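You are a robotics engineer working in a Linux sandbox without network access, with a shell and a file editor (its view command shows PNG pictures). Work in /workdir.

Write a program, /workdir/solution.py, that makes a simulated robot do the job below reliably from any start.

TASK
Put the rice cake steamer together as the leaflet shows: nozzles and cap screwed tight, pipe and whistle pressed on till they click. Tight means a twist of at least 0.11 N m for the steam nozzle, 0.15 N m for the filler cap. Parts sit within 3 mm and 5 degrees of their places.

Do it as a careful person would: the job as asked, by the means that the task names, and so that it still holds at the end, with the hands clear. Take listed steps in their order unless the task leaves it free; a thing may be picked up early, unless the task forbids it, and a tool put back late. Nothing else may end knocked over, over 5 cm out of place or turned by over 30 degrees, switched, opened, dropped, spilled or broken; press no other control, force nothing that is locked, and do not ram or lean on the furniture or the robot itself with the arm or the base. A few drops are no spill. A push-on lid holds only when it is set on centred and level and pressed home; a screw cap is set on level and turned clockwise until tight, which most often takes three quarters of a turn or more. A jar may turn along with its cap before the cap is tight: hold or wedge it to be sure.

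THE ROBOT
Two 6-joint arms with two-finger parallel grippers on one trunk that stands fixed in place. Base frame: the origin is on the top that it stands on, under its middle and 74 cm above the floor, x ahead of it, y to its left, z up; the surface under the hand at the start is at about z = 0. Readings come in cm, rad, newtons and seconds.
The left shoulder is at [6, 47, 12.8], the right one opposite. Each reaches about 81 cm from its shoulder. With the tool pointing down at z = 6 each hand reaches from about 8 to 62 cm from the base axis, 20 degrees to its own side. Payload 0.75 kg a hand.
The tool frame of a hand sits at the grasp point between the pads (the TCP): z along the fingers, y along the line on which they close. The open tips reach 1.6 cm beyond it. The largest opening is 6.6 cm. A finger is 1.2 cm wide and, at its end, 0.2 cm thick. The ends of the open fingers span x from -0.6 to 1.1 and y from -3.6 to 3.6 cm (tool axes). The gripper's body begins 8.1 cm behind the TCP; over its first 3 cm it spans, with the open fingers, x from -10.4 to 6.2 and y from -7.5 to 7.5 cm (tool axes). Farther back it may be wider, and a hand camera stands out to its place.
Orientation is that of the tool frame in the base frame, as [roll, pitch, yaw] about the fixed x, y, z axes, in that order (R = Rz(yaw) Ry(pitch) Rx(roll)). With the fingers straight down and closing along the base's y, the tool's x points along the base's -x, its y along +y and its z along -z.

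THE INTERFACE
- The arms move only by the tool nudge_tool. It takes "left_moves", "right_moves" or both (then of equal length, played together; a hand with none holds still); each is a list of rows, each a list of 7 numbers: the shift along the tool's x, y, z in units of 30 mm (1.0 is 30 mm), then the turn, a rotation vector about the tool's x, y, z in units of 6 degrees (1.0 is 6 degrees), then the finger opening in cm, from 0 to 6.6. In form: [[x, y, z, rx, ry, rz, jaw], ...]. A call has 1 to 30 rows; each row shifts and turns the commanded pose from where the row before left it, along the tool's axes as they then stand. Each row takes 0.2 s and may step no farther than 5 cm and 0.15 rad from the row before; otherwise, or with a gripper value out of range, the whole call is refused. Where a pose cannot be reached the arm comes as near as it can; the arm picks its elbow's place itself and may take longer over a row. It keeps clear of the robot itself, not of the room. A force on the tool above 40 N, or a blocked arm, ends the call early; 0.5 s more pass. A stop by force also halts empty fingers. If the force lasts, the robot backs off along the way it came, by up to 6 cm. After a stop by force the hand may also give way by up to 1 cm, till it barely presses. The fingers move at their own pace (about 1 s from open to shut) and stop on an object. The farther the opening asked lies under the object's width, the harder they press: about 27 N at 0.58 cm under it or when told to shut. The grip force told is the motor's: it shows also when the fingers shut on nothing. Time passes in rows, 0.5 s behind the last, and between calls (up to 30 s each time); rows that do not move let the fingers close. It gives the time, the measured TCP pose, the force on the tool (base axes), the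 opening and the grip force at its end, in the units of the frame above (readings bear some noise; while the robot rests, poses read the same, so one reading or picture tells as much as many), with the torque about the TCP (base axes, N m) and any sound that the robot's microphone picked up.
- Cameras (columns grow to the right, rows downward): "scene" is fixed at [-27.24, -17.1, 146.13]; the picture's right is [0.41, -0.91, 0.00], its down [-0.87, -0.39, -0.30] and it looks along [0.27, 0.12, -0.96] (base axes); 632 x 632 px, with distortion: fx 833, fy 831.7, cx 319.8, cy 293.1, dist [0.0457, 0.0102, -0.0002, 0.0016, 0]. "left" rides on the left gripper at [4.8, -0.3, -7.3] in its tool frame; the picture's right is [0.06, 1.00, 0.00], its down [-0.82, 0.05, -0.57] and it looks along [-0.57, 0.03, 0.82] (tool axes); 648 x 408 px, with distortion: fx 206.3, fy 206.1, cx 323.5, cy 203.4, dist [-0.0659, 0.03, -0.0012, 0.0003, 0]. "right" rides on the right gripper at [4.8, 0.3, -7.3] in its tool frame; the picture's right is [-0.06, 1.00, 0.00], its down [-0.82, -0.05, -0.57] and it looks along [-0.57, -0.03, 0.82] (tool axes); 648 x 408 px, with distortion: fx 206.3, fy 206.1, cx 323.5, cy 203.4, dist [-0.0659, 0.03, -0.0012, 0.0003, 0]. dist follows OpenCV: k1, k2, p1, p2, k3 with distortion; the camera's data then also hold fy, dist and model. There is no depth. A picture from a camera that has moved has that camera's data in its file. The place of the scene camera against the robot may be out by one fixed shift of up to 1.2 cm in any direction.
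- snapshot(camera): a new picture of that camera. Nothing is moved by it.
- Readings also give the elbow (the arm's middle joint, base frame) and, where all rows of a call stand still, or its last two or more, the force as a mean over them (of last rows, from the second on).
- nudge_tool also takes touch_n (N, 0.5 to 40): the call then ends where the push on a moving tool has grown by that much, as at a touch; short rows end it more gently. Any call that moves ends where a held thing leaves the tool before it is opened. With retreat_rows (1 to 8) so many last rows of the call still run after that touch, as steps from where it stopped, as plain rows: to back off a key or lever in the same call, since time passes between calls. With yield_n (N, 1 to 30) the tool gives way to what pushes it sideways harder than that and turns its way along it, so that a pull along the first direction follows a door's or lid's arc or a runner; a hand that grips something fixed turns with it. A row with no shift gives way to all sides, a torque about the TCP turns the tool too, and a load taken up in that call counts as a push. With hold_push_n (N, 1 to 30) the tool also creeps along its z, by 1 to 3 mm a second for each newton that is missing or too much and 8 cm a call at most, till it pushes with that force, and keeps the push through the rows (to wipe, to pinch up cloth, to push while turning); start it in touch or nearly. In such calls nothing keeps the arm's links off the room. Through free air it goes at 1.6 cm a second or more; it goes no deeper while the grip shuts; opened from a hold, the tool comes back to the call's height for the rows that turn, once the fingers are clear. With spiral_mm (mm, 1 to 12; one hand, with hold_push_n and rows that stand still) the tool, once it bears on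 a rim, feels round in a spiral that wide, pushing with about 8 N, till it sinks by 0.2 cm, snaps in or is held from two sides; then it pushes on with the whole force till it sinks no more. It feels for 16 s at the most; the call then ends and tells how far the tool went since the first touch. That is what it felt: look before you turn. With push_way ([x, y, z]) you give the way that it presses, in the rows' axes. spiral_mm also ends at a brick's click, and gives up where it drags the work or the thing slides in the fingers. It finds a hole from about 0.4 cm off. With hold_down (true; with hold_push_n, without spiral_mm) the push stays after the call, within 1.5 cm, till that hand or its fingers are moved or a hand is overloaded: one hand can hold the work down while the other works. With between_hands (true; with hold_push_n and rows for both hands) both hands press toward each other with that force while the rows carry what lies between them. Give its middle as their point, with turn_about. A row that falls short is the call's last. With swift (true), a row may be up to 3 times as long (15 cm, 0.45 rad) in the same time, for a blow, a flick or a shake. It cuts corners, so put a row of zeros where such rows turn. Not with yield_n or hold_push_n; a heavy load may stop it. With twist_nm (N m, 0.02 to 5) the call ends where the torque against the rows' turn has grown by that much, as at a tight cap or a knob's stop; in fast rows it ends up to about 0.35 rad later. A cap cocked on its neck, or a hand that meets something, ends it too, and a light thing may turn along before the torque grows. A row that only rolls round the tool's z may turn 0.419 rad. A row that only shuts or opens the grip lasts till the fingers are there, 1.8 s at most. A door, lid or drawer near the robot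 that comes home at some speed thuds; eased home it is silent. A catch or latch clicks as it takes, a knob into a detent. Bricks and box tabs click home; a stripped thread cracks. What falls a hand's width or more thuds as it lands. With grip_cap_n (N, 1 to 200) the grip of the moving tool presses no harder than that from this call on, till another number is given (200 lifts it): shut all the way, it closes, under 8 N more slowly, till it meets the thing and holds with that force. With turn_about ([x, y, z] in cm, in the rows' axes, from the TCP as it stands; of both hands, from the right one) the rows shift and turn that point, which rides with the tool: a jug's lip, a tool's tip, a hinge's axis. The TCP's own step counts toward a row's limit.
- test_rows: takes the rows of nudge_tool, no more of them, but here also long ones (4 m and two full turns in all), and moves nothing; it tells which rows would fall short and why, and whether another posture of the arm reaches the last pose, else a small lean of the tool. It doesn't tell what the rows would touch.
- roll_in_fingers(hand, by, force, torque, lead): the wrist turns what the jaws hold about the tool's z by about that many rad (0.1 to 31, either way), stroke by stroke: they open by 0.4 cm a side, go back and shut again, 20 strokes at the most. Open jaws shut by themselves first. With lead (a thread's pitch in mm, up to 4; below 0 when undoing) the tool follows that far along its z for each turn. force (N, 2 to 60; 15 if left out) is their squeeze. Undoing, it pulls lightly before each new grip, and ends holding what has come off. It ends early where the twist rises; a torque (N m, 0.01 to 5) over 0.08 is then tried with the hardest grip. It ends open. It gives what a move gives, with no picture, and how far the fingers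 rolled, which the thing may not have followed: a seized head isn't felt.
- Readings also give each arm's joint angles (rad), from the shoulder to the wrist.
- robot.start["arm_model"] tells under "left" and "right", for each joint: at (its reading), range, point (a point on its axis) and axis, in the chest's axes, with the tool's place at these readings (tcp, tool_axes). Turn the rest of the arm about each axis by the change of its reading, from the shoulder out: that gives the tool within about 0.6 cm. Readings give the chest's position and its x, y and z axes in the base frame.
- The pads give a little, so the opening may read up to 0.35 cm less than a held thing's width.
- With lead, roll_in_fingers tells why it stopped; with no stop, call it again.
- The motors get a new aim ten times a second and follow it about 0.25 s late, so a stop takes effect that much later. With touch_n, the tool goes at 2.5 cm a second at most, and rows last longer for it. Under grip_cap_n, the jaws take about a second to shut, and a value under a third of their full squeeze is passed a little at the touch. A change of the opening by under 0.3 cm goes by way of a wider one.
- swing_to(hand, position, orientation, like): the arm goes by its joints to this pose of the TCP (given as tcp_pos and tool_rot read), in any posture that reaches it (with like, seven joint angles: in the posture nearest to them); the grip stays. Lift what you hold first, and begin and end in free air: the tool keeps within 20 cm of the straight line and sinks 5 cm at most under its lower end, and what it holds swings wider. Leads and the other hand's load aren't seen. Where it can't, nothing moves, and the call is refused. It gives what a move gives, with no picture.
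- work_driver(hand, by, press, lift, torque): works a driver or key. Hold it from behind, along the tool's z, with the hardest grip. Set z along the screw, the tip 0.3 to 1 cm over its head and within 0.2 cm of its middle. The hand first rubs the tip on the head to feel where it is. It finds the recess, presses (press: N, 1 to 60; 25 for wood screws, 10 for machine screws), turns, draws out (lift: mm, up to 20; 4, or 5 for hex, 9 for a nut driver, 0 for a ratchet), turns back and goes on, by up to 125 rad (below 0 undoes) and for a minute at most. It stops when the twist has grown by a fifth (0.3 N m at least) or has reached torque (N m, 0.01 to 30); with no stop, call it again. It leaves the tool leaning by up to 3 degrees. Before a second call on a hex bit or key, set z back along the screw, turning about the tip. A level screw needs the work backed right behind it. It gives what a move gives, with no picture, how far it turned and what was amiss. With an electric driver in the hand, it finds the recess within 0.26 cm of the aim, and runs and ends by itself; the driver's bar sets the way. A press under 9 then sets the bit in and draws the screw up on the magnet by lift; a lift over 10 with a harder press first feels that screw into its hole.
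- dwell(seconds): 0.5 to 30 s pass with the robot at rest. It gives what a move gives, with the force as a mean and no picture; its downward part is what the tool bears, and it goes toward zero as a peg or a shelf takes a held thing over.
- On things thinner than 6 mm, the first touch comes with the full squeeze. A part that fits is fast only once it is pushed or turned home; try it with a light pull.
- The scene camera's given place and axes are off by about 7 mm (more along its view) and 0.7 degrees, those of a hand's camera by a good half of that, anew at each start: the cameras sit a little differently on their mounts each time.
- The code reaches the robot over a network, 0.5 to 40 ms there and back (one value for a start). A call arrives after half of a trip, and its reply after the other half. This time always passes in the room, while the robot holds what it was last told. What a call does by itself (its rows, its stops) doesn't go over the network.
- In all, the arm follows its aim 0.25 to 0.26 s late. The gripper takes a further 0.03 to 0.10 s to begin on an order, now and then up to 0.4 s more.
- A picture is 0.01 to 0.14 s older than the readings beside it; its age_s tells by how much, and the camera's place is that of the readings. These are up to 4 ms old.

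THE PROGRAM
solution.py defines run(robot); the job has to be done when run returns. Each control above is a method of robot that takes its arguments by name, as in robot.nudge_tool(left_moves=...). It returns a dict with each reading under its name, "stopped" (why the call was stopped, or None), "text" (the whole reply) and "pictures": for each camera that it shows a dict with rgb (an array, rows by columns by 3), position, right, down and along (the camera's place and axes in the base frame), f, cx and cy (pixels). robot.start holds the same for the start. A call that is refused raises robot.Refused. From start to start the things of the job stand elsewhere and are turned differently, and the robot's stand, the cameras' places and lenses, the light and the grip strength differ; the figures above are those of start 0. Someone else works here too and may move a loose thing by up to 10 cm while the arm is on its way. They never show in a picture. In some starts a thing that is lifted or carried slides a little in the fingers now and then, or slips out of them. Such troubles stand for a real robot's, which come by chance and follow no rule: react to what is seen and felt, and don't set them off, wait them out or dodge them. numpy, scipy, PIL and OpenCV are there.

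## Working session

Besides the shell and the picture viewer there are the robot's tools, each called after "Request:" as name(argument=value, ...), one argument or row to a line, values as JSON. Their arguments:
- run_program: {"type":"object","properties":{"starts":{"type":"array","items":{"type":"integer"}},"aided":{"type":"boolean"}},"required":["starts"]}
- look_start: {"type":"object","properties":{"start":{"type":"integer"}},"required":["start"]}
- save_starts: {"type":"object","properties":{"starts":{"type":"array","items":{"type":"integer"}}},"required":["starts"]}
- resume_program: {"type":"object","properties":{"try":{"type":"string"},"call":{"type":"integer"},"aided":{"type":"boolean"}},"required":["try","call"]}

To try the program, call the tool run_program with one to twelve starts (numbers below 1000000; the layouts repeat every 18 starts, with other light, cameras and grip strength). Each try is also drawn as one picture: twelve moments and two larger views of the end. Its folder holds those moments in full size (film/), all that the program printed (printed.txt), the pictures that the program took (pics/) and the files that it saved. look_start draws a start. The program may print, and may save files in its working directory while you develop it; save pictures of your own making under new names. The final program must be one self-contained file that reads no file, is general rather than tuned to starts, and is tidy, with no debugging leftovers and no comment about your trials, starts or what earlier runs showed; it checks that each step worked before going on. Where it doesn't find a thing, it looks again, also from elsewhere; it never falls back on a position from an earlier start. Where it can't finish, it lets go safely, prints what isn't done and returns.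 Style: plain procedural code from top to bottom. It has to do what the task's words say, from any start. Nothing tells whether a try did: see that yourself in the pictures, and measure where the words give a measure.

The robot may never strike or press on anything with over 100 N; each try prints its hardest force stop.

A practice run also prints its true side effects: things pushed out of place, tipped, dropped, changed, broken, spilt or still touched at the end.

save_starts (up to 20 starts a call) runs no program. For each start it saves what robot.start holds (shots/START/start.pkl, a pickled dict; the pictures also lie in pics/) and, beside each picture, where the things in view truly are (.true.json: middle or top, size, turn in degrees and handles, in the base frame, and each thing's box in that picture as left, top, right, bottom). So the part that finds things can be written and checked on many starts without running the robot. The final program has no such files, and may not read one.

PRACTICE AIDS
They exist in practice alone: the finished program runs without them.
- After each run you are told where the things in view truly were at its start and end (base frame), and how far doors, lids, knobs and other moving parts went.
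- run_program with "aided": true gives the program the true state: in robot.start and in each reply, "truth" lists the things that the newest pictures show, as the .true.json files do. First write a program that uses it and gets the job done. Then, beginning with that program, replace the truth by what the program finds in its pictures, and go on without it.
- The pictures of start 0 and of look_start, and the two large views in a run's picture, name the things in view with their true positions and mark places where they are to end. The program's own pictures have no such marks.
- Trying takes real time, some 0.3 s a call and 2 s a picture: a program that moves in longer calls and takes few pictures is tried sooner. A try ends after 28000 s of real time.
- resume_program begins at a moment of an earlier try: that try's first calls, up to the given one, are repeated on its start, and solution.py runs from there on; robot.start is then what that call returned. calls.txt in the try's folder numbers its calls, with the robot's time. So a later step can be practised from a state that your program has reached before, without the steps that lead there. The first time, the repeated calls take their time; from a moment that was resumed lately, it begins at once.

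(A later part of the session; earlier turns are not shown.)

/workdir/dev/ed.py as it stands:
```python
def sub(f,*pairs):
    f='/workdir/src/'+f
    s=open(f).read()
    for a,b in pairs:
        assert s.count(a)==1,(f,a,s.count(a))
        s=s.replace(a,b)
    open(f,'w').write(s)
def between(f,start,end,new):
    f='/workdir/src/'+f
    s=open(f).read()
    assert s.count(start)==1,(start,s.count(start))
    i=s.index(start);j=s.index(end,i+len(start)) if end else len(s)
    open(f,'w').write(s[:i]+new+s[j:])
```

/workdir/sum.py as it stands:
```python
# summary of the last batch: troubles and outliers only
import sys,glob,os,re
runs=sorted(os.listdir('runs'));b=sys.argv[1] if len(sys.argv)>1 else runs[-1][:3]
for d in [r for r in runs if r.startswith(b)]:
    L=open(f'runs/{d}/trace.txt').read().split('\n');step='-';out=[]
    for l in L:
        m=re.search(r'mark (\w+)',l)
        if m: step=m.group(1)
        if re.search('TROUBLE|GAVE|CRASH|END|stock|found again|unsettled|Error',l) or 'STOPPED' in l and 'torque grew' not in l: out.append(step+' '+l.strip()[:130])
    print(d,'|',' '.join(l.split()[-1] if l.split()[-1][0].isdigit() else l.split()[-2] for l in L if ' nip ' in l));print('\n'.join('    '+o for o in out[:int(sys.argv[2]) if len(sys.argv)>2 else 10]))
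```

Request:
run_program(
  starts=[0,1,2,4,6,7,8,9,10,11,12,16],
  aided=true,
)

```text
start 0: the program ran to its end; ended at 1131 s after 666 calls; force stops 0; side effects: none; picture: runs/028_start0/film.png
truly, at the start (base frame, cm): boiler middle [18.2, -1.2, 5.1], turned -88.0 degrees; bamboo mould middle [25.2, 30.8, 4.3], turned 83.0 degrees; mould lid middle [24.2, 22.9, 2.4], turned 83.0 degrees; bamboo mould middle [17.9, 31.7, 4.3], turned 83.0 degrees; mould lid middle [16.9, 23.8, 2.4], turned 83.0 degrees; bamboo mould middle [10.5, 32.6, 4.3], turned 83.0 degrees; mould lid middle [9.5, 24.7, 2.4], turned 83.0 degrees; bamboo mould middle [3.2, 33.5, 4.3], turned 83.0 degrees; mould lid middle [2.2, 25.6, 2.4], turned 83.0 degrees; sealing ring middle [4.8, -33.0, 1.9], turned 86.0 degrees; steam nozzle middle [27.5, -26.6, 2.1], turned 86.0 degrees; steam nozzle middle [20.2, -26.1, 2.1], turned 86.0 degrees; steam nozzle middle [12.8, -25.6, 2.1], turned 86.0 degrees; steam nozzle middle [5.4, -25.0, 2.1], turned 86.0 degrees; filler cap middle [12.2, -33.5, 1.8], turned 86.0 degrees; whistle pipe middle [27.0, -34.6, 4.1], turned 86.0 degrees
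truly, at the end (base frame, cm): boiler middle [18.3, -0.8, 5.1], turned -90.0 degrees; bamboo mould middle [25.2, 30.8, 4.3], turned 83.0 degrees; mould lid middle [24.2, 22.9, 2.4], turned 83.0 degrees; bamboo mould middle [17.9, 31.7, 4.3], turned 83.0 degrees; mould lid middle [16.9, 23.8, 2.4], turned 83.0 degrees; bamboo mould middle [10.5, 32.6, 4.3], turned 83.0 degrees; mould lid middle [9.5, 24.7, 2.4], turned 83.0 degrees; bamboo mould middle [3.2, 33.5, 4.3], turned 83.0 degrees; mould lid middle [2.2, 25.6, 2.4], turned 83.0 degrees; sealing ring middle [22.2, 5.8, 8.6], turned -86.0 degrees; steam nozzle middle [14.8, 9.1, 9.7], turned -174.0 degrees; steam nozzle middle [14.8, 2.5, 9.7], turned 66.0 degrees; steam nozzle middle [14.9, -4.1, 9.7], turned 76.0 degrees; steam nozzle middle [14.9, -10.7, 9.7], turned 67.0 degrees; filler cap middle [22.2, 5.8, 9.9], turned -145.0 degrees; whistle pipe middle [22.3, -7.4, 11.7], turned 173.0 degrees
Trouble: the nozzle is not where it was
Trouble: the whistle did not go home
Trouble: the whistle did not click
Trouble: the whistle did not click
Trouble: the whistle did not click
Trouble: the whistle did not click
Trouble: the whistle did not click
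Trouble: the whistle did not click
Trouble: the whistle did not click
Stopped: the whistle could not be put on. Not done: whistle, mould, mould, mould, mould, lid, lid, lid, lid.

start 1: the program ran to its end; ended at 1217 s after 743 calls; force stops 0; side effects: none; picture: runs/028_start1/film.png
truly, at the start (base frame, cm): boiler middle [18.5, 2.5, 5.1], turned -94.0 degrees; bamboo mould middle [26.9, 36.5, 4.3], turned 93.0 degrees; mould lid middle [27.3, 28.5, 2.4], turned 93.0 degrees; bamboo mould middle [19.5, 36.1, 4.3], turned 93.0 degrees; mould lid middle [19.9, 28.1, 2.4], turned 93.0 degrees; bamboo mould middle [12.1, 35.6, 4.3], turned 93.0 degrees; mould lid middle [12.6, 27.7, 2.4], turned 93.0 degrees; bamboo mould middle [5.6, 33.2, 4.3], turned 76.0 degrees; mould lid middle [5.2, 27.2, 2.4], turned 93.0 degrees; sealing ring middle [6.0, -29.6, 1.9], turned 94.0 degrees; steam nozzle middle [27.6, -20.1, 2.1], turned 94.0 degrees; steam nozzle middle [20.2, -20.6, 2.1], turned 94.0 degrees; steam nozzle middle [12.8, -21.1, 2.1], turned 94.0 degrees; steam nozzle middle [5.4, -21.6, 2.1], turned 94.0 degrees; filler cap middle [13.4, -29.1, 1.8], turned 94.0 degrees; whistle pipe middle [28.1, -28.1, 4.1], turned 94.0 degrees
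truly, at the end (base frame, cm): boiler middle [18.5, 2.5, 5.1], turned -95.0 degrees; bamboo mould middle [14.3, -7.0, 13.1], turned 39.0 degrees; mould lid middle [14.3, -6.9, 17.4], turned 51.0 degrees; bamboo mould middle [14.8, -0.4, 13.1], turned 94.0 degrees; mould lid middle [14.9, -0.3, 17.4], turned 64.0 degrees; bamboo mould middle [15.5, 6.1, 13.1], turned 124.0 degrees; mould lid middle [15.4, 6.2, 17.4], turned 130.0 degrees; bamboo mould middle [16.0, 12.8, 13.1], turned 106.0 degrees; mould lid middle [16.0, 12.8, 17.4], turned 153.0 degrees; sealing ring middle [23.1, 8.7, 8.6], turned -149.0 degrees; steam nozzle middle [16.1, 12.7, 9.7], turned 111.0 degrees; steam nozzle middle [15.4, 6.1, 9.7], turned 97.0 degrees; steam nozzle middle [14.8, -0.4, 9.7], turned 93.0 degrees; steam nozzle middle [14.2, -7.0, 9.7], turned 82.0 degrees; filler cap middle [23.1, 8.7, 9.9], turned 152.0 degrees; whistle pipe middle [21.9, -4.4, 11.7], turned 82.0 degrees
Trouble: the whistle did not go home
Trouble: the whistle did not go home
Trouble: the mould is not where it was

start 2: the program ran to its end; ended at 1160 s after 718 calls; force stops 0; side effects: none; picture: runs/028_start2/film.png
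truly, at the start (base frame, cm): boiler middle [17.7, 2.1, 5.1], turned -90.0 degrees; bamboo mould middle [27.6, 33.4, 4.3], turned 85.0 degrees; mould lid middle [26.9, 25.4, 2.4], turned 85.0 degrees; bamboo mould middle [20.3, 34.1, 4.3], turned 85.0 degrees; mould lid middle [19.5, 26.1, 2.4], turned 85.0 degrees; bamboo mould middle [12.9, 34.8, 4.3], turned 85.0 degrees; mould lid middle [12.2, 26.8, 2.4], turned 85.0 degrees; bamboo mould middle [6.8, 33.2, 4.3], turned 78.0 degrees; mould lid middle [4.8, 27.5, 2.4], turned 85.0 degrees; sealing ring middle [3.7, -28.5, 1.9], turned 90.0 degrees; steam nozzle middle [25.9, -20.5, 2.1], turned 90.0 degrees; steam nozzle middle [18.5, -20.5, 2.1], turned 90.0 degrees; steam nozzle middle [11.1, -20.5, 2.1], turned 90.0 degrees; steam nozzle middle [3.7, -20.5, 2.1], turned 90.0 degrees; filler cap middle [11.1, -28.5, 1.8], turned 90.0 degrees; whistle pipe middle [25.9, -28.5, 4.1], turned 90.0 degrees
truly, at the end (base frame, cm): boiler middle [17.7, 1.8, 5.1], turned -90.0 degrees; bamboo mould middle [14.3, -8.1, 13.1], turned 22.0 degrees; mould lid middle [14.3, -8.1, 17.4], turned 49.0 degrees; bamboo mould middle [14.3, -1.6, 13.1], turned -17.0 degrees; mould lid middle [14.3, -1.6, 17.4], turned 60.0 degrees; bamboo mould middle [14.3, 5.1, 13.1], turned 122.0 degrees; mould lid middle [14.3, 5.1, 17.4], turned 126.0 degrees; bamboo mould middle [14.3, 11.6, 13.1], turned 130.0 degrees; mould lid middle [14.3, 11.6, 17.4], turned 151.0 degrees; sealing ring middle [21.7, 8.3, 8.6], turned -59.0 degrees; steam nozzle middle [14.3, 11.7, 9.7], turned 138.0 degrees; steam nozzle middle [14.3, 5.1, 9.7], turned 107.0 degrees; steam nozzle middle [14.3, -1.5, 9.7], turned 90.0 degrees; steam nozzle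 middle [14.2, -8.1, 9.7], turned 72.0 degrees; filler cap middle [21.7, 8.4, 9.9], turned 1.0 degrees; whistle pipe middle [21.7, -4.8, 11.7], turned 112.0 degrees

start 4: the program ran to its end; ended at 1227 s after 795 calls; force stops 0; side effects: none; picture: runs/028_start4/film.png
truly, at the start (base frame, cm): boiler middle [15.0, 3.3, 5.1], turned -85.0 degrees; bamboo mould middle [28.7, 35.9, 4.3], turned 91.0 degrees; mould lid middle [28.8, 27.9, 2.4], turned 91.0 degrees; bamboo mould middle [21.3, 35.9, 4.3], turned 91.0 degrees; mould lid middle [21.4, 27.9, 2.4], turned 91.0 degrees; bamboo mould middle [13.9, 35.8, 4.3], turned 91.0 degrees; mould lid middle [14.0, 27.8, 2.4], turned 91.0 degrees; bamboo mould middle [8.3, 33.6, 4.3], turned 87.0 degrees; mould lid middle [6.6, 27.7, 2.4], turned 91.0 degrees; sealing ring middle [6.6, -30.6, 1.9], turned 98.0 degrees; steam nozzle middle [27.5, -19.6, 2.1], turned 98.0 degrees; steam nozzle middle [20.2, -20.6, 2.1], turned 98.0 degrees; steam nozzle middle [12.8, -21.7, 2.1], turned 98.0 degrees; steam nozzle middle [5.5, -22.7, 2.1], turned 98.0 degrees; filler cap middle [14.0, -29.6, 1.8], turned 98.0 degrees; whistle pipe middle [28.6, -27.5, 4.1], turned 98.0 degrees
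truly, at the end (base frame, cm): boiler middle [14.8, 4.0, 5.1], turned -88.0 degrees; bamboo mould middle [11.8, -6.1, 13.1], turned 53.0 degrees; mould lid middle [11.7, -6.0, 17.4], turned 49.0 degrees; bamboo mould middle [11.5, 0.5, 13.1], turned 91.0 degrees; mould lid middle [11.4, 0.5, 17.4], turned 108.0 degrees; bamboo mould middle [11.3, 7.0, 13.1], turned 98.0 degrees; mould lid middle [11.3, 7.0, 17.4], turned 122.0 degrees; bamboo mould middle [10.9, 13.7, 13.1], turned 130.0 degrees; mould lid middle [11.0, 13.7, 17.4], turned 145.0 degrees; sealing ring middle [18.6, 10.7, 8.6], turned -60.0 degrees; steam nozzle middle [11.0, 13.7, 9.7], turned 113.0 degrees; steam nozzle middle [11.3, 7.1, 9.7], turned 120.0 degrees; steam nozzle middle [11.6, 0.5, 9.7], turned 53.0 degrees; steam nozzle middle [11.9, -6.1, 9.7], turned 50.0 degrees; filler cap middle [18.6, 10.7, 9.9], turned 155.0 degrees; whistle pipe middle [19.1, -2.4, 11.7], turned 19.0 degrees
Trouble: the cap is not on its thread

start 6: the program ran to its end; ended at 1415 s after 922 calls; force stops 0; side effects: putu mould3 on the floor; putu lid3 is still touched; picture: runs/028_start6/film.png
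truly, at the start (base frame, cm): boiler middle [16.2, -1.8, 5.1], turned -84.0 degrees; bamboo mould middle [27.7, 29.8, 4.3], turned 81.0 degrees; mould lid middle [26.4, 21.9, 2.4], turned 81.0 degrees; bamboo mould middle [20.4, 31.0, 4.3], turned 81.0 degrees; mould lid middle [19.1, 23.1, 2.4], turned 81.0 degrees; bamboo mould middle [13.1, 32.2, 4.3], turned 81.0 degrees; mould lid middle [11.8, 24.3, 2.4], turned 81.0 degrees; bamboo mould middle [5.8, 33.4, 4.3], turned 81.0 degrees; mould lid middle [4.5, 25.5, 2.4], turned 81.0 degrees; sealing ring middle [3.7, -33.5, 1.9], turned 90.0 degrees; steam nozzle middle [25.9, -25.5, 2.1], turned 90.0 degrees; steam nozzle middle [18.5, -25.5, 2.1], turned 90.0 degrees; steam nozzle middle [11.1, -25.5, 2.1], turned 90.0 degrees; steam nozzle middle [3.7, -25.5, 2.1], turned 90.0 degrees; filler cap middle [11.1, -33.5, 1.8], turned 90.0 degrees; whistle pipe middle [25.9, -33.5, 4.1], turned 90.0 degrees
truly, at the end (base frame, cm): boiler middle [16.1, -2.0, 5.1], turned -84.0 degrees; bamboo mould middle [13.8, -12.3, 13.1], turned 2.0 degrees; mould lid middle [13.8, -12.3, 17.4], turned 39.0 degrees; bamboo mould middle [13.1, -5.7, 13.1], turned 45.0 degrees; mould lid middle [13.1, -5.8, 17.4], turned 56.0 degrees; bamboo mould middle [12.5, 0.9, 13.1], turned 122.0 degrees; mould lid middle [12.5, 0.8, 17.4], turned 12.0 degrees; bamboo mould middle [-22.8, 17.6, -70.5], turned -60.0 degrees; mould lid middle [15.9, 4.7, 25.9], turned 171.0 degrees; sealing ring middle [19.4, 4.9, 8.6], turned -69.0 degrees; steam nozzle middle [11.8, 7.5, 9.7], turned 128.0 degrees; steam nozzle middle [13.1, -5.7, 9.7], turned 90.0 degrees; steam nozzle middle [13.7, -12.2, 9.7], turned 70.0 degrees; filler cap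 middle [19.4, 4.9, 9.9], turned -87.0 degrees; whistle pipe middle [20.7, -8.2, 11.7], turned 93.0 degrees; whistle middle [20.7, -8.2, 15.3], turned 95.0 degrees
Trouble: the pipe did not go home
Trouble: the pipe did not go home
Trouble: the whistle is not where it was
Trouble: the place of the lid is not in sight
Trouble: the place of the lid is not in sight
Trouble: the place of the lid is not in sight
Trouble: the place of the lid is not in sight
Trouble: the place of the lid is not in sight
Trouble: the place of the lid is not in sight
Trouble: the place of the lid is not in sight
Trouble: the place of the lid is not in sight
Stopped: the lid could not be put on. Not done: lid.
The hand could not be withdrawn: the place of the lid is not in sight

start 7: the program ran to its end; ended at 1128 s after 673 calls; force stops 0; side effects: none; picture: runs/028_start7/film.png
truly, at the start (base frame, cm): boiler middle [14.7, 3.6, 5.1], turned -87.0 degrees; bamboo mould middle [28.2, 34.3, 4.3], turned 89.0 degrees; mould lid middle [28.1, 26.3, 2.4], turned 89.0 degrees; bamboo mould middle [20.8, 34.4, 4.3], turned 89.0 degrees; mould lid middle [20.7, 26.4, 2.4], turned 89.0 degrees; bamboo mould middle [13.4, 34.6, 4.3], turned 89.0 degrees; mould lid middle [13.3, 26.6, 2.4], turned 89.0 degrees; bamboo mould middle [6.5, 34.0, 4.3], turned 81.0 degrees; mould lid middle [5.9, 26.7, 2.4], turned 89.0 degrees; sealing ring middle [6.2, -28.5, 1.9], turned 93.0 degrees; steam nozzle middle [27.9, -19.2, 2.1], turned 93.0 degrees; steam nozzle middle [20.5, -19.6, 2.1], turned 93.0 degrees; steam nozzle middle [13.2, -20.1, 2.1], turned 93.0 degrees; steam nozzle middle [5.8, -20.5, 2.1], turned 93.0 degrees; filler cap middle [13.6, -28.0, 1.8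], turned 93.0 degrees; whistle pipe middle [28.4, -27.2, 4.1], turned 93.0 degrees
truly, at the end (base frame, cm): boiler middle [14.7, 3.2, 5.1], turned -89.0 degrees; bamboo mould middle [28.2, 34.3, 4.3], turned 89.0 degrees; mould lid middle [28.1, 26.3, 2.4], turned 89.0 degrees; bamboo mould middle [20.8, 34.4, 4.3], turned 89.0 degrees; mould lid middle [20.7, 26.4, 2.4], turned 89.0 degrees; bamboo mould middle [13.4, 34.6, 4.3], turned 89.0 degrees; mould lid middle [13.3, 26.6, 2.4], turned 89.0 degrees; bamboo mould middle [6.5, 34.0, 4.3], turned 81.0 degrees; mould lid middle [5.9, 26.7, 2.4], turned 89.0 degrees; sealing ring middle [18.6, 9.9, 8.6], turned -58.0 degrees; steam nozzle middle [11.1, 13.1, 9.7], turned 102.0 degrees; steam nozzle middle [11.3, 6.5, 9.7], turned 117.0 degrees; steam nozzle middle [11.4, -0.1, 9.7], turned 97.0 degrees; steam nozzle middle [11.6, -6.7, 9.7], turned 36.0 degrees; filler cap middle [18.6, 9.9, 9.9], turned 15.0 degrees; whistle pipe middle [18.9, -3.3, 11.7], turned 12.0 degrees
Trouble: the ring did not go home
Trouble: the cap is not on its thread
Trouble: the whistle did not go home
Trouble: the whistle did not click
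Trouble: the whistle did not click
Trouble: the whistle did not click
Trouble: the whistle did not click
Trouble: the whistle did not go home
Trouble: the whistle did not go home
Trouble: the whistle did not click
Stopped: the whistle could not be put on. Not done: whistle, mould, mould, mould, mould, lid, lid, lid, lid.

start 8: the program ran to its end; ended at 1187 s after 728 calls; force stops 0; side effects: none; picture: runs/028_start8/film.png
truly, at the start (base frame, cm): boiler middle [14.1, 2.0, 5.1], turned -88.0 degrees; bamboo mould middle [24.4, 32.8, 4.3], turned 89.0 degrees; mould lid middle [24.3, 24.8, 2.4], turned 89.0 degrees; bamboo mould middle [17.0, 32.9, 4.3], turned 89.0 degrees; mould lid middle [16.9, 24.9, 2.4], turned 89.0 degrees; bamboo mould middle [9.6, 33.0, 4.3], turned 89.0 degrees; mould lid middle [9.5, 25.0, 2.4], turned 89.0 degrees; bamboo mould middle [2.2, 33.1, 4.3], turned 89.0 degrees; mould lid middle [2.1, 25.1, 2.4], turned 89.0 degrees; sealing ring middle [5.4, -29.4, 1.9], turned 88.0 degrees; steam nozzle middle [27.9, -22.3, 2.1], turned 88.0 degrees; steam nozzle middle [20.5, -22.0, 2.1], turned 88.0 degrees; steam nozzle middle [13.1, -21.7, 2.1], turned 88.0 degrees; steam nozzle middle [5.8, -21.4, 2.1], turned 88.0 degrees; filler cap middle [12.8, -29.7, 1.8], turned 88.0 degrees; whistle pipe middle [27.6, -30.3, 4.1], turned 88.0 degrees
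truly, at the end (base frame, cm): boiler middle [14.3, 2.0, 5.1], turned -88.0 degrees; bamboo mould middle [11.2, -8.0, 13.1], turned 41.0 degrees; mould lid middle [11.3, -8.0, 17.4], turned 54.0 degrees; bamboo mould middle [11.0, -1.5, 13.1], turned 113.0 degrees; mould lid middle [11.0, -1.6, 17.4], turned 150.0 degrees; bamboo mould middle [10.8, 5.1, 13.1], turned 133.0 degrees; mould lid middle [10.7, 5.1, 17.4], turned 119.0 degrees; bamboo mould middle [10.6, 11.8, 13.1], turned 162.0 degrees; mould lid middle [10.5, 11.8, 17.4], turned 160.0 degrees; sealing ring middle [18.0, 8.7, 8.6], turned -51.0 degrees; steam nozzle middle [10.6, 11.8, 9.7], turned 124.0 degrees; steam nozzle middle [10.8, 5.2, 9.7], turned 96.0 degrees; steam nozzle middle [11.0, -1.4, 9.7], turned 89.0 degrees; steam nozzle middle [11.2, -8.0, 9.7], turned 75.0 degrees; filler cap middle [18.1, 8.7, 9.9], turned 11.0 degrees; whistle pipe middle [18.5, -4.5, 11.7], turned 8.0 degrees
Trouble: the nozzle did not go home
Trouble: the whistle did not go home
Trouble: the lid did not go home

start 9: the program ran to its end; ended at 244 s after 174 calls; force stops 0; side effects: none; picture: runs/028_start9/film.png
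truly, at the start (base frame, cm): boiler middle [17.3, 3.0, 5.1], turned -93.0 degrees; bamboo mould middle [26.1, 35.7, 4.3], turned 89.0 degrees; mould lid middle [26.0, 27.7, 2.4], turned 89.0 degrees; bamboo mould middle [18.7, 35.8, 4.3], turned 89.0 degrees; mould lid middle [18.6, 27.8, 2.4], turned 89.0 degrees; bamboo mould middle [11.6, 35.5, 4.3], turned 82.0 degrees; mould lid middle [11.2, 27.9, 2.4], turned 89.0 degrees; bamboo mould middle [4.0, 32.1, 4.3], turned 107.0 degrees; mould lid middle [3.8, 28.0, 2.4], turned 89.0 degrees; sealing ring middle [4.5, -30.1, 1.9], turned 91.0 degrees; steam nozzle middle [26.6, -21.7, 2.1], turned 91.0 degrees; steam nozzle middle [19.2, -21.8, 2.1], turned 91.0 degrees; steam nozzle middle [11.8, -22.0, 2.1], turned 91.0 degrees; steam nozzle middle [4.4, -22.1, 2.1], turned 91.0 degrees; filler cap middle [11.9, -30.0, 1.8], turned 91.0 degrees; whistle pipe middle [26.7, -29.7, 4.1], turned 91.0 degrees
truly, at the end (base frame, cm): boiler middle [17.3, 3.0, 5.1], turned -93.0 degrees; bamboo mould middle [26.1, 35.7, 4.3], turned 89.0 degrees; mould lid middle [26.0, 27.7, 2.4], turned 89.0 degrees; bamboo mould middle [18.7, 35.8, 4.3], turned 89.0 degrees; mould lid middle [18.6, 27.8, 2.4], turned 89.0 degrees; bamboo mould middle [11.6, 35.5, 4.3], turned 82.0 degrees; mould lid middle [11.2, 27.9, 2.4], turned 89.0 degrees; bamboo mould middle [4.0, 32.1, 4.3], turned 107.0 degrees; mould lid middle [3.8, 28.0, 2.4], turned 89.0 degrees; sealing ring middle [21.7, 9.4, 8.7], turned -151.0 degrees; steam nozzle middle [26.6, -21.7, 2.1], turned 91.0 degrees; steam nozzle middle [19.2, -21.8, 2.1], turned 91.0 degrees; steam nozzle middle [11.8, -22.0, 2.1], turned 91.0 degrees; steam nozzle middle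 [4.4, -22.1, 2.1], turned 91.0 degrees; filler cap middle [21.6, 9.4, 10.5], turned -174.0 degrees; whistle pipe middle [26.7, -29.7, 4.1], turned 91.0 degrees
Trouble: the cap is not on its thread
Trouble: the cap is not on its thread
Trouble: the cap is not on its thread
Trouble: the cap is not on its thread
Trouble: the cap is not on its thread
Trouble: the cap is not on its thread
Trouble: the cap is not on its thread
Trouble: the cap is not on its thread
Stopped: the cap could not be put on. Not done: cap, nozzle, nozzle, nozzle, nozzle, pipe, whistle, mould, mould, mould, mould, lid, lid, lid, lid.

start 10: the program ran to its end; ended at 1200 s after 751 calls; force stops 0; side effects: none; picture: runs/028_start10/film.png
truly, at the start (base frame, cm): boiler middle [16.8, 2.5, 5.1], turned -89.0 degrees; bamboo mould middle [28.3, 35.7, 4.3], turned 89.0 degrees; mould lid middle [28.2, 27.7, 2.4], turned 89.0 degrees; bamboo mould middle [20.9, 35.8, 4.3], turned 89.0 degrees; mould lid middle [20.8, 27.8, 2.4], turned 89.0 degrees; bamboo mould middle [13.5, 35.9, 4.3], turned 89.0 degrees; mould lid middle [13.4, 27.9, 2.4], turned 89.0 degrees; bamboo mould middle [8.5, 32.4, 4.3], turned 84.0 degrees; mould lid middle [6.0, 28.0, 2.4], turned 89.0 degrees; sealing ring middle [5.8, -29.9, 1.9], turned 92.0 degrees; steam nozzle middle [27.6, -20.9, 2.1], turned 92.0 degrees; steam nozzle middle [20.2, -21.2, 2.1], turned 92.0 degrees; steam nozzle middle [12.8, -21.5, 2.1], turned 92.0 degrees; steam nozzle middle [5.4, -21.9, 2.1], turned 92.0 degrees; filler cap middle [13.2, -29.5, 1.8], turned 92.0 degrees; whistle pipe middle [27.9, -28.9, 4.1], turned 92.0 degrees
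truly, at the end (base frame, cm): boiler middle [16.8, 2.4, 5.1], turned -89.0 degrees; bamboo mould middle [13.4, -7.6, 13.1], turned 35.0 degrees; mould lid middle [13.4, -7.5, 17.4], turned 48.0 degrees; bamboo mould middle [13.4, -0.9, 13.1], turned 91.0 degrees; mould lid middle [13.5, -1.0, 17.4], turned 59.0 degrees; bamboo mould middle [13.3, 5.6, 13.1], turned 110.0 degrees; mould lid middle [13.3, 5.6, 17.4], turned 125.0 degrees; bamboo mould middle [13.3, 12.2, 13.1], turned 128.0 degrees; mould lid middle [13.3, 12.2, 17.4], turned 149.0 degrees; sealing ring middle [20.6, 9.0, 8.6], turned -63.0 degrees; steam nozzle middle [13.3, 12.3, 9.7], turned 116.0 degrees; steam nozzle middle [13.4, 5.7, 9.7], turned 117.0 degrees; steam nozzle middle [13.4, -0.9, 9.7], turned 99.0 degrees; steam nozzle middle [13.5, -7.5, 9.7], turned 44.0 degrees; filler cap middle [20.7, 9.0, 9.9], turned 15.0 degrees; whistle pipe middle [20.8, -4.2, 11.7], turned 75.0 degrees
Trouble: the cap did not go home
Trouble: the cap is not on its thread
Trouble: the right hand was stopped on its way

start 11: the program ran to its end; ended at 168 s after 118 calls; force stops 0; side effects: none; picture: runs/028_start11/film.png
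truly, at the start (base frame, cm): boiler middle [16.3, -1.3, 5.1], turned -94.0 degrees; bamboo mould middle [28.2, 30.6, 4.3], turned 82.0 degrees; mould lid middle [27.0, 22.6, 2.4], turned 82.0 degrees; bamboo mould middle [20.8, 31.6, 4.3], turned 82.0 degrees; mould lid middle [19.7, 23.7, 2.4], turned 82.0 degrees; bamboo mould middle [13.5, 32.6, 4.3], turned 82.0 degrees; mould lid middle [12.4, 24.7, 2.4], turned 82.0 degrees; bamboo mould middle [6.2, 33.7, 4.3], turned 82.0 degrees; mould lid middle [5.1, 25.8, 2.4], turned 82.0 degrees; sealing ring middle [6.3, -34.1, 1.9], turned 91.0 degrees; steam nozzle middle [28.3, -25.7, 2.1], turned 91.0 degrees; steam nozzle middle [20.9, -25.8, 2.1], turned 91.0 degrees; steam nozzle middle [13.5, -26.0, 2.1], turned 91.0 degrees; steam nozzle middle [6.1, -26.1, 2.1], turned 91.0 degrees; filler cap middle [13.7, -34.0, 1.8], turned 91.0 degrees; whistle pipe middle [28.4, -33.7, 4.1], turned 91.0 degrees
truly, at the end (base frame, cm): boiler middle [18.3, 8.2, 5.1], turned -99.0 degrees; bamboo mould middle [28.7, 32.7, 4.3], turned 81.0 degrees; mould lid middle [27.5, 24.9, 2.4], turned 81.0 degrees; bamboo mould middle [21.4, 33.9, 4.3], turned 81.0 degrees; mould lid middle [20.2, 26.0, 2.4], turned 81.0 degrees; bamboo mould middle [14.1, 35.1, 4.3], turned 81.0 degrees; mould lid middle [12.9, 27.3, 2.4], turned 82.0 degrees; bamboo mould middle [6.9, 34.7, 4.3], turned 93.0 degrees; mould lid middle [5.6, 28.2, 2.4], turned 81.0 degrees; sealing ring middle [21.8, 7.7, 8.7], turned -47.0 degrees; steam nozzle middle [28.3, -25.7, 2.1], turned 91.0 degrees; steam nozzle middle [20.9, -25.8, 2.1], turned 91.0 degrees; steam nozzle middle [13.5, -26.0, 2.1], turned 91.0 degrees; steam nozzle middle [6.1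, -26.1, 2.1], turned 91.0 degrees; filler cap middle [13.7, -34.0, 1.8], turned 91.0 degrees; whistle pipe middle [28.4, -33.7, 4.1], turned 91.0 degrees
Trouble: the hand has no room at the place of the ring
Trouble: the hand has no room at the place of the ring
Trouble: the hand has no room at the place of the ring
Trouble: the hand has no room at the place of the ring
Trouble: the hand has no room at the place of the ring
Trouble: the hand has no room at the place of the ring
Trouble: the hand has no room at the place of the ring
Trouble: the hand has no room at the place of the ring
Stopped: the ring could not be put on. Not done: ring, cap, nozzle, nozzle, nozzle, nozzle, pipe, whistle, mould, mould, mould, mould, lid, lid, lid, lid.

start 12: the program ran to its end; ended at 4 s after 3 calls; force stops 0; side effects: none; picture: runs/028_start12/film.png
truly, at the start (base frame, cm): boiler middle [17.5, -3.3, 5.1], turned -91.0 degrees; bamboo mould middle [24.3, 31.2, 4.3], turned 86.0 degrees; mould lid middle [23.7, 23.2, 2.4], turned 86.0 degrees; bamboo mould middle [16.9, 31.7, 4.3], turned 86.0 degrees; mould lid middle [16.4, 23.7, 2.4], turned 86.0 degrees; bamboo mould middle [9.5, 32.2, 4.3], turned 86.0 degrees; mould lid middle [9.0, 24.2, 2.4], turned 86.0 degrees; bamboo mould middle [2.1, 32.6, 4.3], turned 86.0 degrees; mould lid middle [1.6, 24.7, 2.4], turned 86.0 degrees; sealing ring middle [4.1, -34.1, 1.9], turned 92.0 degrees; steam nozzle middle [26.0, -25.5, 2.1], turned 92.0 degrees; steam nozzle middle [18.6, -25.7, 2.1], turned 92.0 degrees; steam nozzle middle [11.2, -25.9, 2.1], turned 92.0 degrees; steam nozzle middle [3.8, -26.1, 2.1], turned 92.0 degrees; filler cap middle [11.5, -33.9, 1.8], turned 92.0 degrees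; whistle pipe middle [26.2, -33.5, 4.1], turned 92.0 degrees
truly, at the end (base frame, cm): boiler middle [17.5, -3.3, 5.1], turned -91.0 degrees; bamboo mould middle [24.3, 31.2, 4.3], turned 86.0 degrees; mould lid middle [23.7, 23.2, 2.4], turned 86.0 degrees; bamboo mould middle [16.9, 31.7, 4.3], turned 86.0 degrees; mould lid middle [16.4, 23.7, 2.4], turned 86.0 degrees; bamboo mould middle [9.5, 32.2, 4.3], turned 86.0 degrees; mould lid middle [9.0, 24.2, 2.4], turned 86.0 degrees; bamboo mould middle [2.1, 32.6, 4.3], turned 86.0 degrees; mould lid middle [1.6, 24.7, 2.4], turned 86.0 degrees; sealing ring middle [4.1, -34.1, 1.9], turned 92.0 degrees; steam nozzle middle [26.0, -25.5, 2.1], turned 92.0 degrees; steam nozzle middle [18.6, -25.7, 2.1], turned 92.0 degrees; steam nozzle middle [11.2, -25.9, 2.1], turned 92.0 degrees; steam nozzle middle [3.8, -26.1, 2.1], turned 92.0 degrees; filler cap middle [11.5, -33.9, 1.8], turned 92.0 degrees; whistle pipe middle [26.2, -33.5, 4.1], turned 92.0 degrees
Stopped: a place is out of the left hand's reach. Not done: ring, cap, nozzle, nozzle, nozzle, nozzle, pipe, whistle, mould, mould, mould, mould, lid, lid, lid, lid.
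CRASH

start 16: the program ran to its end; ended at 1295 s after 865 calls; force stops 0; side effects: none; picture: runs/028_start16/film.png
truly, at the start (base frame, cm): boiler middle [15.5, -2.0, 5.1], turned -88.0 degrees; bamboo mould middle [24.1, 30.4, 4.3], turned 83.0 degrees; mould lid middle [23.2, 22.5, 2.4], turned 83.0 degrees; bamboo mould middle [16.8, 31.3, 4.3], turned 83.0 degrees; mould lid middle [15.8, 23.3, 2.4], turned 83.0 degrees; bamboo mould middle [9.4, 32.1, 4.3], turned 83.0 degrees; mould lid middle [8.5, 24.2, 2.4], turned 83.0 degrees; bamboo mould middle [2.1, 33.0, 4.3], turned 83.0 degrees; mould lid middle [1.1, 25.0, 2.4], turned 83.0 degrees; sealing ring middle [3.3, -34.2, 1.9], turned 88.0 degrees; steam nozzle middle [25.7, -26.8, 2.1], turned 88.0 degrees; steam nozzle middle [18.3, -26.6, 2.1], turned 88.0 degrees; steam nozzle middle [10.9, -26.4, 2.1], turned 88.0 degrees; steam nozzle middle [3.6, -26.2, 2.1], turned 88.0 degrees; filler cap middle [10.7, -34.4, 1.8], turned 88.0 degrees; whistle pipe middle [25.5, -34.8, 4.1], turned 88.0 degrees
truly, at the end (base frame, cm): boiler middle [15.3, -2.2, 5.1], turned -88.0 degrees; bamboo mould middle [12.3, -12.2, 13.1], turned 6.0 degrees; mould lid middle [12.2, -12.1, 17.4], turned 48.0 degrees; bamboo mould middle [12.0, -5.6, 13.1], turned -20.0 degrees; mould lid middle [12.0, -5.7, 17.4], turned -84.0 degrees; bamboo mould middle [11.8, 0.9, 13.1], turned 132.0 degrees; mould lid middle [11.7, 0.9, 17.4], turned 137.0 degrees; bamboo mould middle [11.5, 7.5, 13.1], turned 162.0 degrees; mould lid middle [11.6, 7.5, 17.4], turned 161.0 degrees; sealing ring middle [19.0, 4.6, 8.6], turned -86.0 degrees; steam nozzle middle [11.5, 7.6, 9.7], turned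 113.0 degrees; steam nozzle middle [11.8, 1.0, 9.7], turned 111.0 degrees; steam nozzle middle [12.1, -5.6, 9.7], turned 55.0 degrees; steam nozzle middle [12.3, -12.2, 9.7], turned 70.0 degrees; filler cap middle [19.1, 4.6, 9.9], turned -131.0 degrees; whistle pipe middle [19.6, -8.6, 11.7], turned 118.0 degrees
Trouble: the cap is not on its thread
Trouble: the cap is not on its thread
Trouble: the cap is not on its thread
Trouble: the cap is not on its thread
Trouble: the nozzle did not go home
Trouble: the lid did not go home
Trouble: the hand does not get to its place
```

```bash
cd /workdir; python3 sum.py 028 7
```

```text
028_start0 | 0.15 0.48 0.24 0.1 0.09 0.28 0.08 0.42 0.01 0.24
    s2 163 TROUBLE the nozzle is not where it was
    s2 180 stock: missing {'nozzle': 1} found [('nozzle', array([ 25.8, -30.3,   0.8]), np.float64(1.48))]
    s7 539 TROUBLE the whistle did not go home
    s7 556 TROUBLE the whistle did not click
    s7 572 TROUBLE the whistle did not click
    s7 588 TROUBLE the whistle did not click
    s7 602 TROUBLE the whistle did not click
028_start1 | 0.36 0.37 0.31 0.33 0.14 0.19 0.41
    - 65 stock: missing {'mould': 1} found [('mould', array([11.7, 35.4,  0.8]), np.float64(0.95))]
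    s7 516 TROUBLE the whistle did not go home
    s7 526 TROUBLE the whistle did not go home
    s11 609 TROUBLE the mould is not where it was
    s11 626 stock: missing {'mould': 1} found [('mould', array([11.2, 33.5,  0.8]), np.float64(1.53))]
    s15 743 END real 1343 cpu 53
028_start10 | 0.49 0.4 0.25 0.16 0.31 0.37
    - 65 stock: missing {'mould': 1} found [('mould', array([13.3, 35.7,  0.8]), np.float64(0.59))]
    s1 110 TROUBLE the cap did not go home
    s1 130 TROUBLE the cap is not on its thread
    s4 347   STOPPED stopped in row 8 (right hand): the held thing left the tool; the commanded pose is now the
    s4 348 TROUBLE the right hand was stopped on its way
    s4 366 stock: missing {'nozzle': 1} found [('nozzle', array([ 11.7, -21.8,   0.8]), np.float64(0.96))]
    s15 751 END real 1258 cpu 52
028_start11 | 
    s0 89 boiler found again [1.91 9.6 ]
    s0 89 TROUBLE the hand has no room at the place of the ring
    s0 91 TROUBLE the hand has no room at the place of the ring
    s0 93 TROUBLE the hand has no room at the place of the ring
    s0 95 TROUBLE the hand has no room at the place of the ring
    s0 97 TROUBLE the hand has no room at the place of the ring
    s0 99 TROUBLE the hand has no room at the place of the ring
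028_start12 | 
    - 3 GAVE UP a place is out of the left hand's reach
    - 3 CRASH le "solution.py", line 707, in park
    - KeyError: None
028_start16 | 0.27 0.14 0.07 0.14 0.48 0.47 0.02 0.17 0.37 0.21
    s1 155 TROUBLE the cap is not on its thread
    s1 162 TROUBLE the cap is not on its thread
    s1 169 TROUBLE the cap is not on its thread
    s1 176 TROUBLE the cap is not on its thread
    s3 351 TROUBLE the nozzle did not go home
    s12 752 TROUBLE the lid did not go home
    s13 793   unsettled [-0.04  0.06 -0.7 ] 0.8329339456247203
028_start2 | 0.25 0.26 0.35 0.29 0.12 0.24
    s2 175 boiler found again [ 0.19 -0.09]
    s2 187 boiler found again [ 0.06 -0.01]
    s15 718 END real 1291 cpu 52
028_start4 | 0.37 0.22 0.11 0.04 0.03 0.04 0.25 0.22 0.49
    - 65 stock: missing {'mould': 2} found [('mould', array([ 9.2, 33.4,  0.8]), np.float64(1.28)), ('mould', array([14.9, 35.5,  0.8]),
    s1 127 TROUBLE the cap is not on its thread
    s3 350   STOPPED stopped in row 10 (left hand): the held thing left the tool; the commanded pose is now the
    s15 795 END real 1318 cpu 51
028_start6 | 0.41 0.4 0.38 0.41 0.09 0.24
    s6 478 TROUBLE the pipe did not go home
    s6 490 TROUBLE the pipe did not go home
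    s7 512 TROUBLE the whistle is not where it was
    s7 529 stock: missing {'whistle': 1} found [('whistle', array([ 24.1, -32.3,   0.8]), np.float64(1.45))]
    s8 575 boiler found again [-0.08  0.03]
    s15 756 TROUBLE the place of the lid is not in sight
    s15 773 TROUBLE the place of the lid is not in sight
028_start7 | 0.27 0.33 0.43 0.11 0.18 0.29 0.26
    - 65 stock: missing {'mould': 2} found [('mould', array([ 7.6, 33.9,  0.8]), np.float64(1.32)), ('mould', array([14.5, 34.4,  0.8]),
    s0 87 TROUBLE the ring did not go home
    s1 131 TROUBLE the cap is not on its thread
    s7 552 TROUBLE the whistle did not go home
    s7 568 TROUBLE the whistle did not click
    s7 585 TROUBLE the whistle did not click
    s7 600 TROUBLE the whistle did not click
028_start8 | 0.44 0.32 0.22 0.37 0.16 0.39
    s4 331 TROUBLE the nozzle did not go home
    s7 519 TROUBLE the whistle did not go home
    s13 668 TROUBLE the lid did not go home
    s15 728 END real 1246 cpu 50
028_start9 | 
    - 65 stock: missing {'mould': 1} found [('mould', array([11.6, 35.5,  0.8]), np.float64(0.53))]
    s1 129 TROUBLE the cap is not on its thread
    s1 135 TROUBLE the cap is not on its thread
    s1 141 TROUBLE the cap is not on its thread
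    s1 147 TROUBLE the cap is not on its thread
    s1 153 TROUBLE the cap is not on its thread
    s1 159 TROUBLE the cap is not on its thread
```

View /workdir/runs/028_start2/film.png

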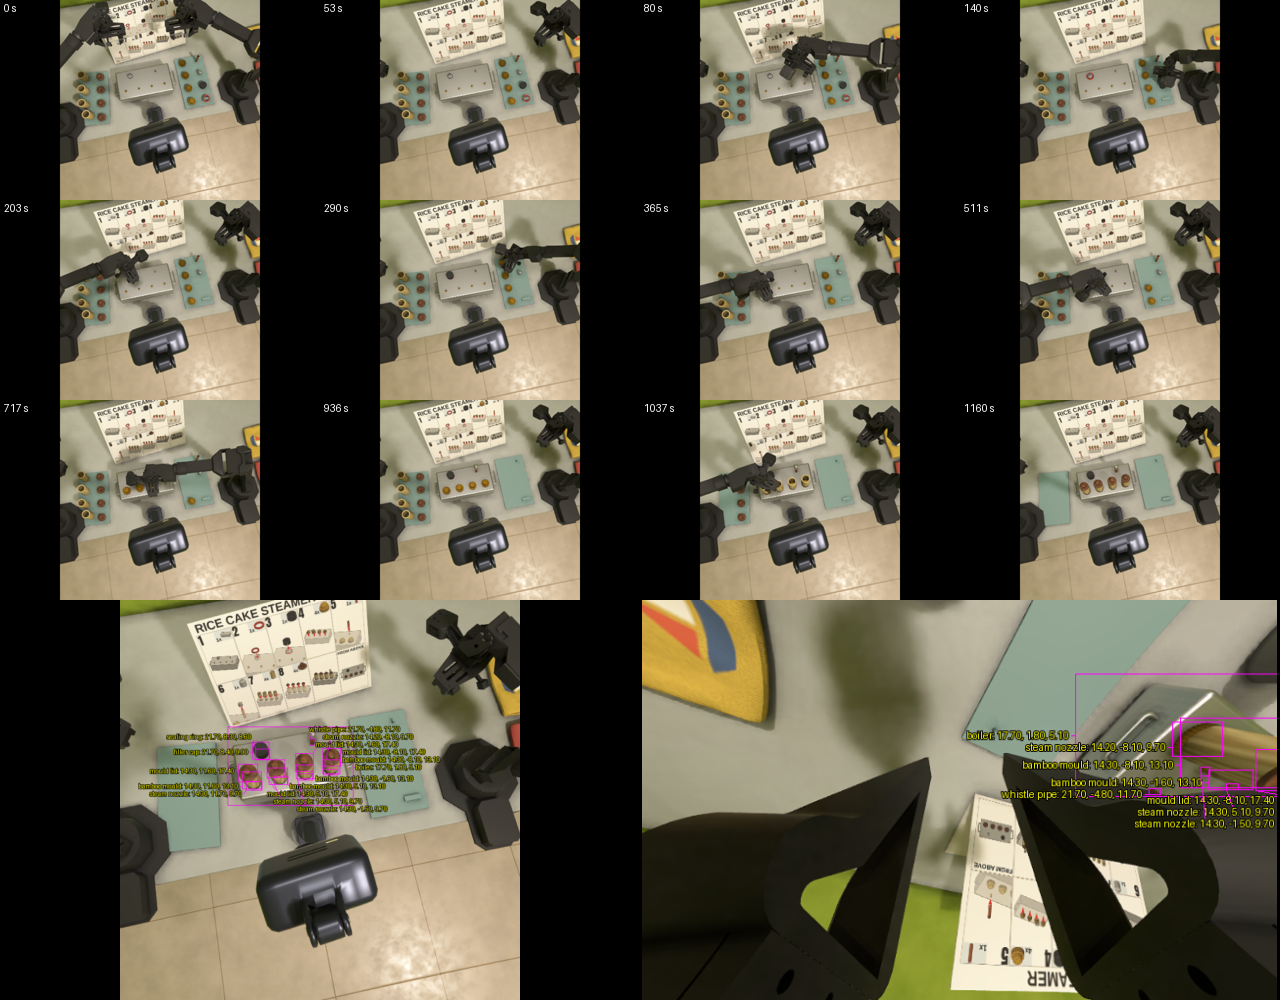

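```bash
cd /workdir; seg(){ awk "/mark $2\$/{f=1} /mark $3\$/{f=0} f" runs/$1/trace.txt | cut -c1-150; }; for s in 0 7 1; do echo "== $s"; seg 028_start$s s6 s8 | head -34; done
```

```text
== 0
 495 == mark s6
 496 pick pipe [ 27.7 -33.6   0.8] right yaw -36 lean 0
 498   seen (array([-0.03,  0.03]), array([0.69, 1.  , 0.6 ]))
 500   seen (array([-0.01,  0.03]), array([0.68, 1.  , 0.72]))
 504   grip [-0.13  0.03 -0.02] [0.5 0.3] q 0.68 w 1.13
 507   grip [-0.01  0.    0.01] [0.1 0.1] q 0.70 w 1.13
 507   boiler ['*0.03+0.09j', '0.08+0.10j', '0.04+0.12j']
 512   grip [ 0.04 -0.01 -0.  ] [-0.3 -0. ] q 0.68 w 1.13
 514   grip [-0.04 -0.02 -0.  ] [0.5 0.4] q 0.69 w 1.14
 514   lowered [-0.05 -0.   -0.03] to 0.00 tilt 0.01 snap
 517   sits (array([-0.02, -0.05]), array([0.64, 1.  , 0.82]))
 517 == mark s7
 518 pick whistle [ 20.3 -33.2   0.8] right yaw 48 lean 0
 520   seen (array([-0.01, -0.01]), array([0.66, 1.  , 0.97]))
 522   seen (array([ 0.02, -0.02]), array([0.63, 1.  , 0.96]))
 526   grip [0.   0.13 0.04] [-0.4 -0.5] q 0.60 w 2.10
 529   grip [0.01 0.02 0.01] [-0.4 -0.3] q 0.51 w 2.10
 529   boiler ['0.02-0.02j', '0.00+0.00j', '*-0.02+0.01j']
 533   grip [ 0. -0.  0.] [-0.1 -0. ] q 0.62 w 2.10
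 539   grip [-0.74 -0.16  0.74] [22.   6.6] q 0.60 w 1.95
 539   lowered [ 0.29  0.57 -1.42] to 0.00 tilt 0.39 
 539 TROUBLE the whistle did not go home
 544   grip [-0.02 -0.02 -0.03] [ 0.9 -0.6] q 0.61 w 1.95
 544   boiler ['0.03-0.05j', '-0.03-0.08j', '*-0.03-0.12j']
 550   grip [-0.01 -0.02 -0.02] [ 0.5 -0.2] q 0.63 w 1.95
 556   grip [-0.01 -0.03 -0.04] [0.2 0.2] q 0.60 w 1.95
 556   lowered [-1.38  0.88 -0.98] to 0.00 tilt 0.08 
 556 TROUBLE the whistle did not click
 561   grip [-0.02  0.01 -0.02] [0.5 0.1] q 0.67 w 1.95
 561   boiler ['0.00+0.04j', '0.01+0.01j', '*0.00+0.02j']
 566   grip [ 0.    0.01 -0.01] [0.  0.1] q 0.61 w 1.95
 572   grip [ 0.01 -0.01 -0.03] [0. 0.] q 0.53 w 1.95
 572   lowered [-1.26  0.83 -0.98] to 0.00 tilt 0.08 
 572 TROUBLE the whistle did not click
== 7
 506 == mark s6
 507 pick pipe [ 28.8 -27.4   0.8] right yaw 150 lean 0
 509   seen (array([0.02, 0.01]), array([0.76, 1.  , 0.74]))
 513   seen (array([ 0.03, -0.03]), array([0.74, 1.  , 0.82]))
 517   grip [-0.04 -0.03  0.02] [0.1 0.8] q 0.77 w 1.15
 520   grip [-0.01  0.    0.01] [0.1 0. ] q 0.66 w 1.15
 520   boiler ['*-0.02-0.04j', '0.02-0.02j', '-0.01-0.01j']
 524   grip [ 0.01 -0.01  0.  ] [-0.1  0.2] q 0.68 w 1.15
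 526   grip [ 0.01 -0.    0.  ] [-0.2 -0.1] q 0.68 w 1.14
 526   lowered [ 0.04  0.06 -0.05] to 0.00 tilt 0.01 snap
 529   sits (array([-0.03, -0.  ]), array([0.66, 1.  , 0.84]))
 529 == mark s7
 530 pick whistle [ 21.5 -27.8   0.8] right yaw 48 lean 0
 532   seen (array([-0.04, -0.04]), array([0.65, 1.  , 0.95]))
 535   seen (array([-0.  ,  0.01]), array([0.63, 1.  , 0.94]))
 539   grip [-0.02  0.01  0.04] [-0.6 -0.7] q 0.55 w 2.11
 542   grip [-0.02  0.01  0.04] [-0.1 -0.3] q 0.68 w 2.11
 542   boiler ['-0.00-0.00j', '-0.01+0.00j', '*-0.01+0.02j']
 547   grip [ 0.   -0.    0.01] [-0.1 -0.1] q 0.76 w 2.11
 552   grip [-0.41 -0.12  0.85] [20.4  5.1] q 0.73 w 2.10
 552   lowered [ 0.31  0.38 -0.96] to 0.00 tilt 0.37 snap
 552 TROUBLE the whistle did not go home
 557   grip [-0.47 -0.12 -0.45] [3.2 3. ] q 0.61 w 2.10
 557   boiler ['-0.03-0.08j', '-0.03-0.03j', '*-0.08-0.03j']
 562   grip [-0.   -0.01 -0.01] [ 0.2 -0.1] q 0.62 w 2.10
 568   grip [-0.07  0.19  0.01] [ 0.3 -0.4] q 0.63 w 2.03
 568   lowered [ 0.74 -0.21 -1.13] to 0.00 tilt 0.08 
 568 TROUBLE the whistle did not click
 573   grip [-0.4  -0.21  0.89] [-0.6 -0.5] q 0.57 w 1.98
 573   boiler ['0.21-0.46j', '0.09-0.04j', '0.04-0.03j', '*0.02-0.06j']
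 579   grip [ 0.01 -0.    0.04] [ 0.4 -0.7] q 0.64 w 1.98
 585   grip [-0.13 -0.09 -0.07] [-0.1  0. ] q 0.60 w 1.98
 585   lowered [ 1.66 -1.34 -1.11] to 0.00 tilt 0.09 
 585 TROUBLE the whistle did not click
== 1
 476 == mark s6
 477 pick pipe [ 27.2 -28.5   0.8] right yaw 84 lean 0
 479   seen (array([ 0.05, -0.  ]), array([0.7 , 1.  , 0.57]))
 481   seen (array([ 0., -0.]), array([0.66, 1.  , 0.67]))
 486   grip [-0.15  0.03  0.03] [0.5 0.6] q 0.66 w 1.17
 489   grip [-0.02  0.02  0.02] [ 0.1 -0.1] q 0.62 w 1.17
 489   boiler ['*-0.12+0.09j', '-0.12+0.08j', '-0.11+0.09j']
 494   grip [ 0.02 -0.01  0.01] [-0.2  0.1] q 0.63 w 1.17
 496   grip [-0.03 -0.    0.01] [0.3 0. ] q 0.65 w 1.16
 496   lowered [ 0.01  0.1  -0.06] to 0.00 tilt 0.01 snap
 499   sits (array([ 0.03, -0.02]), array([0.64, 1.  , 0.9 ]))
 499 == mark s7
 500 pick whistle [ 19.8 -28.9   0.8] right yaw 54 lean 0
 502   seen (array([0.01, 0.01]), array([0.69, 1.  , 0.97]))
 504   seen (array([-0.01,  0.02]), array([0.63, 1.  , 0.93]))
 508   grip [-0.05  0.05  0.03] [-0.3 -0.7] q 0.60 w 2.10
 511   grip [0.02 0.02 0.02] [-0.5 -0.5] q 0.55 w 2.10
 511   boiler ['0.02-0.02j', '0.03-0.01j', '*0.03-0.01j']
 514   grip [-0.01  0.01  0.01] [-0.1 -0.2] q 0.65 w 2.10
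 516   grip [-0.    0.01 -0.  ] [-0.7 -0.5] q 0.61 w 2.10
 516   lowered [ 0.08 -0.01  0.96] to 0.00 tilt 0.01 
 516 TROUBLE the whistle did not go home
 521   grip [0.01 0.01 0.  ] [-0.3 -0.2] q 0.54 w 2.10
 521   boiler ['0.00-0.03j', '0.01-0.02j', '*-0.00-0.02j']
 524   grip [-0.01 -0.    0.01] [0.1 0. ] q 0.61 w 2.10
 526   grip [-0.02 -0.    0.01] [1.1 0.8] q 0.60 w 2.10
 526   lowered [0.   0.05 0.5 ] to 0.00 tilt 0.03 
 526 TROUBLE the whistle did not go home
 531   grip [ 0. -0.  0.] [ 0.1 -0.1] q 0.59 w 2.10
 531   boiler ['0.00-0.00j', '0.00+0.01j', '0.02+0.03j', '*-0.01+0.01j']
 534   grip [-0.   -0.   -0.01] [0.1 0. ] q 0.63 w 2.10
 536   grip [-0.02 -0.   -0.  ] [0.9 0.5] q 0.59 w 2.10
 536   lowered [-0.01  0.09 -0.07] to 0.00 tilt 0.02 snap
 539   sits (array([ 0.04, -0.01]), array([0.58, 1.  , 0.94]))
```

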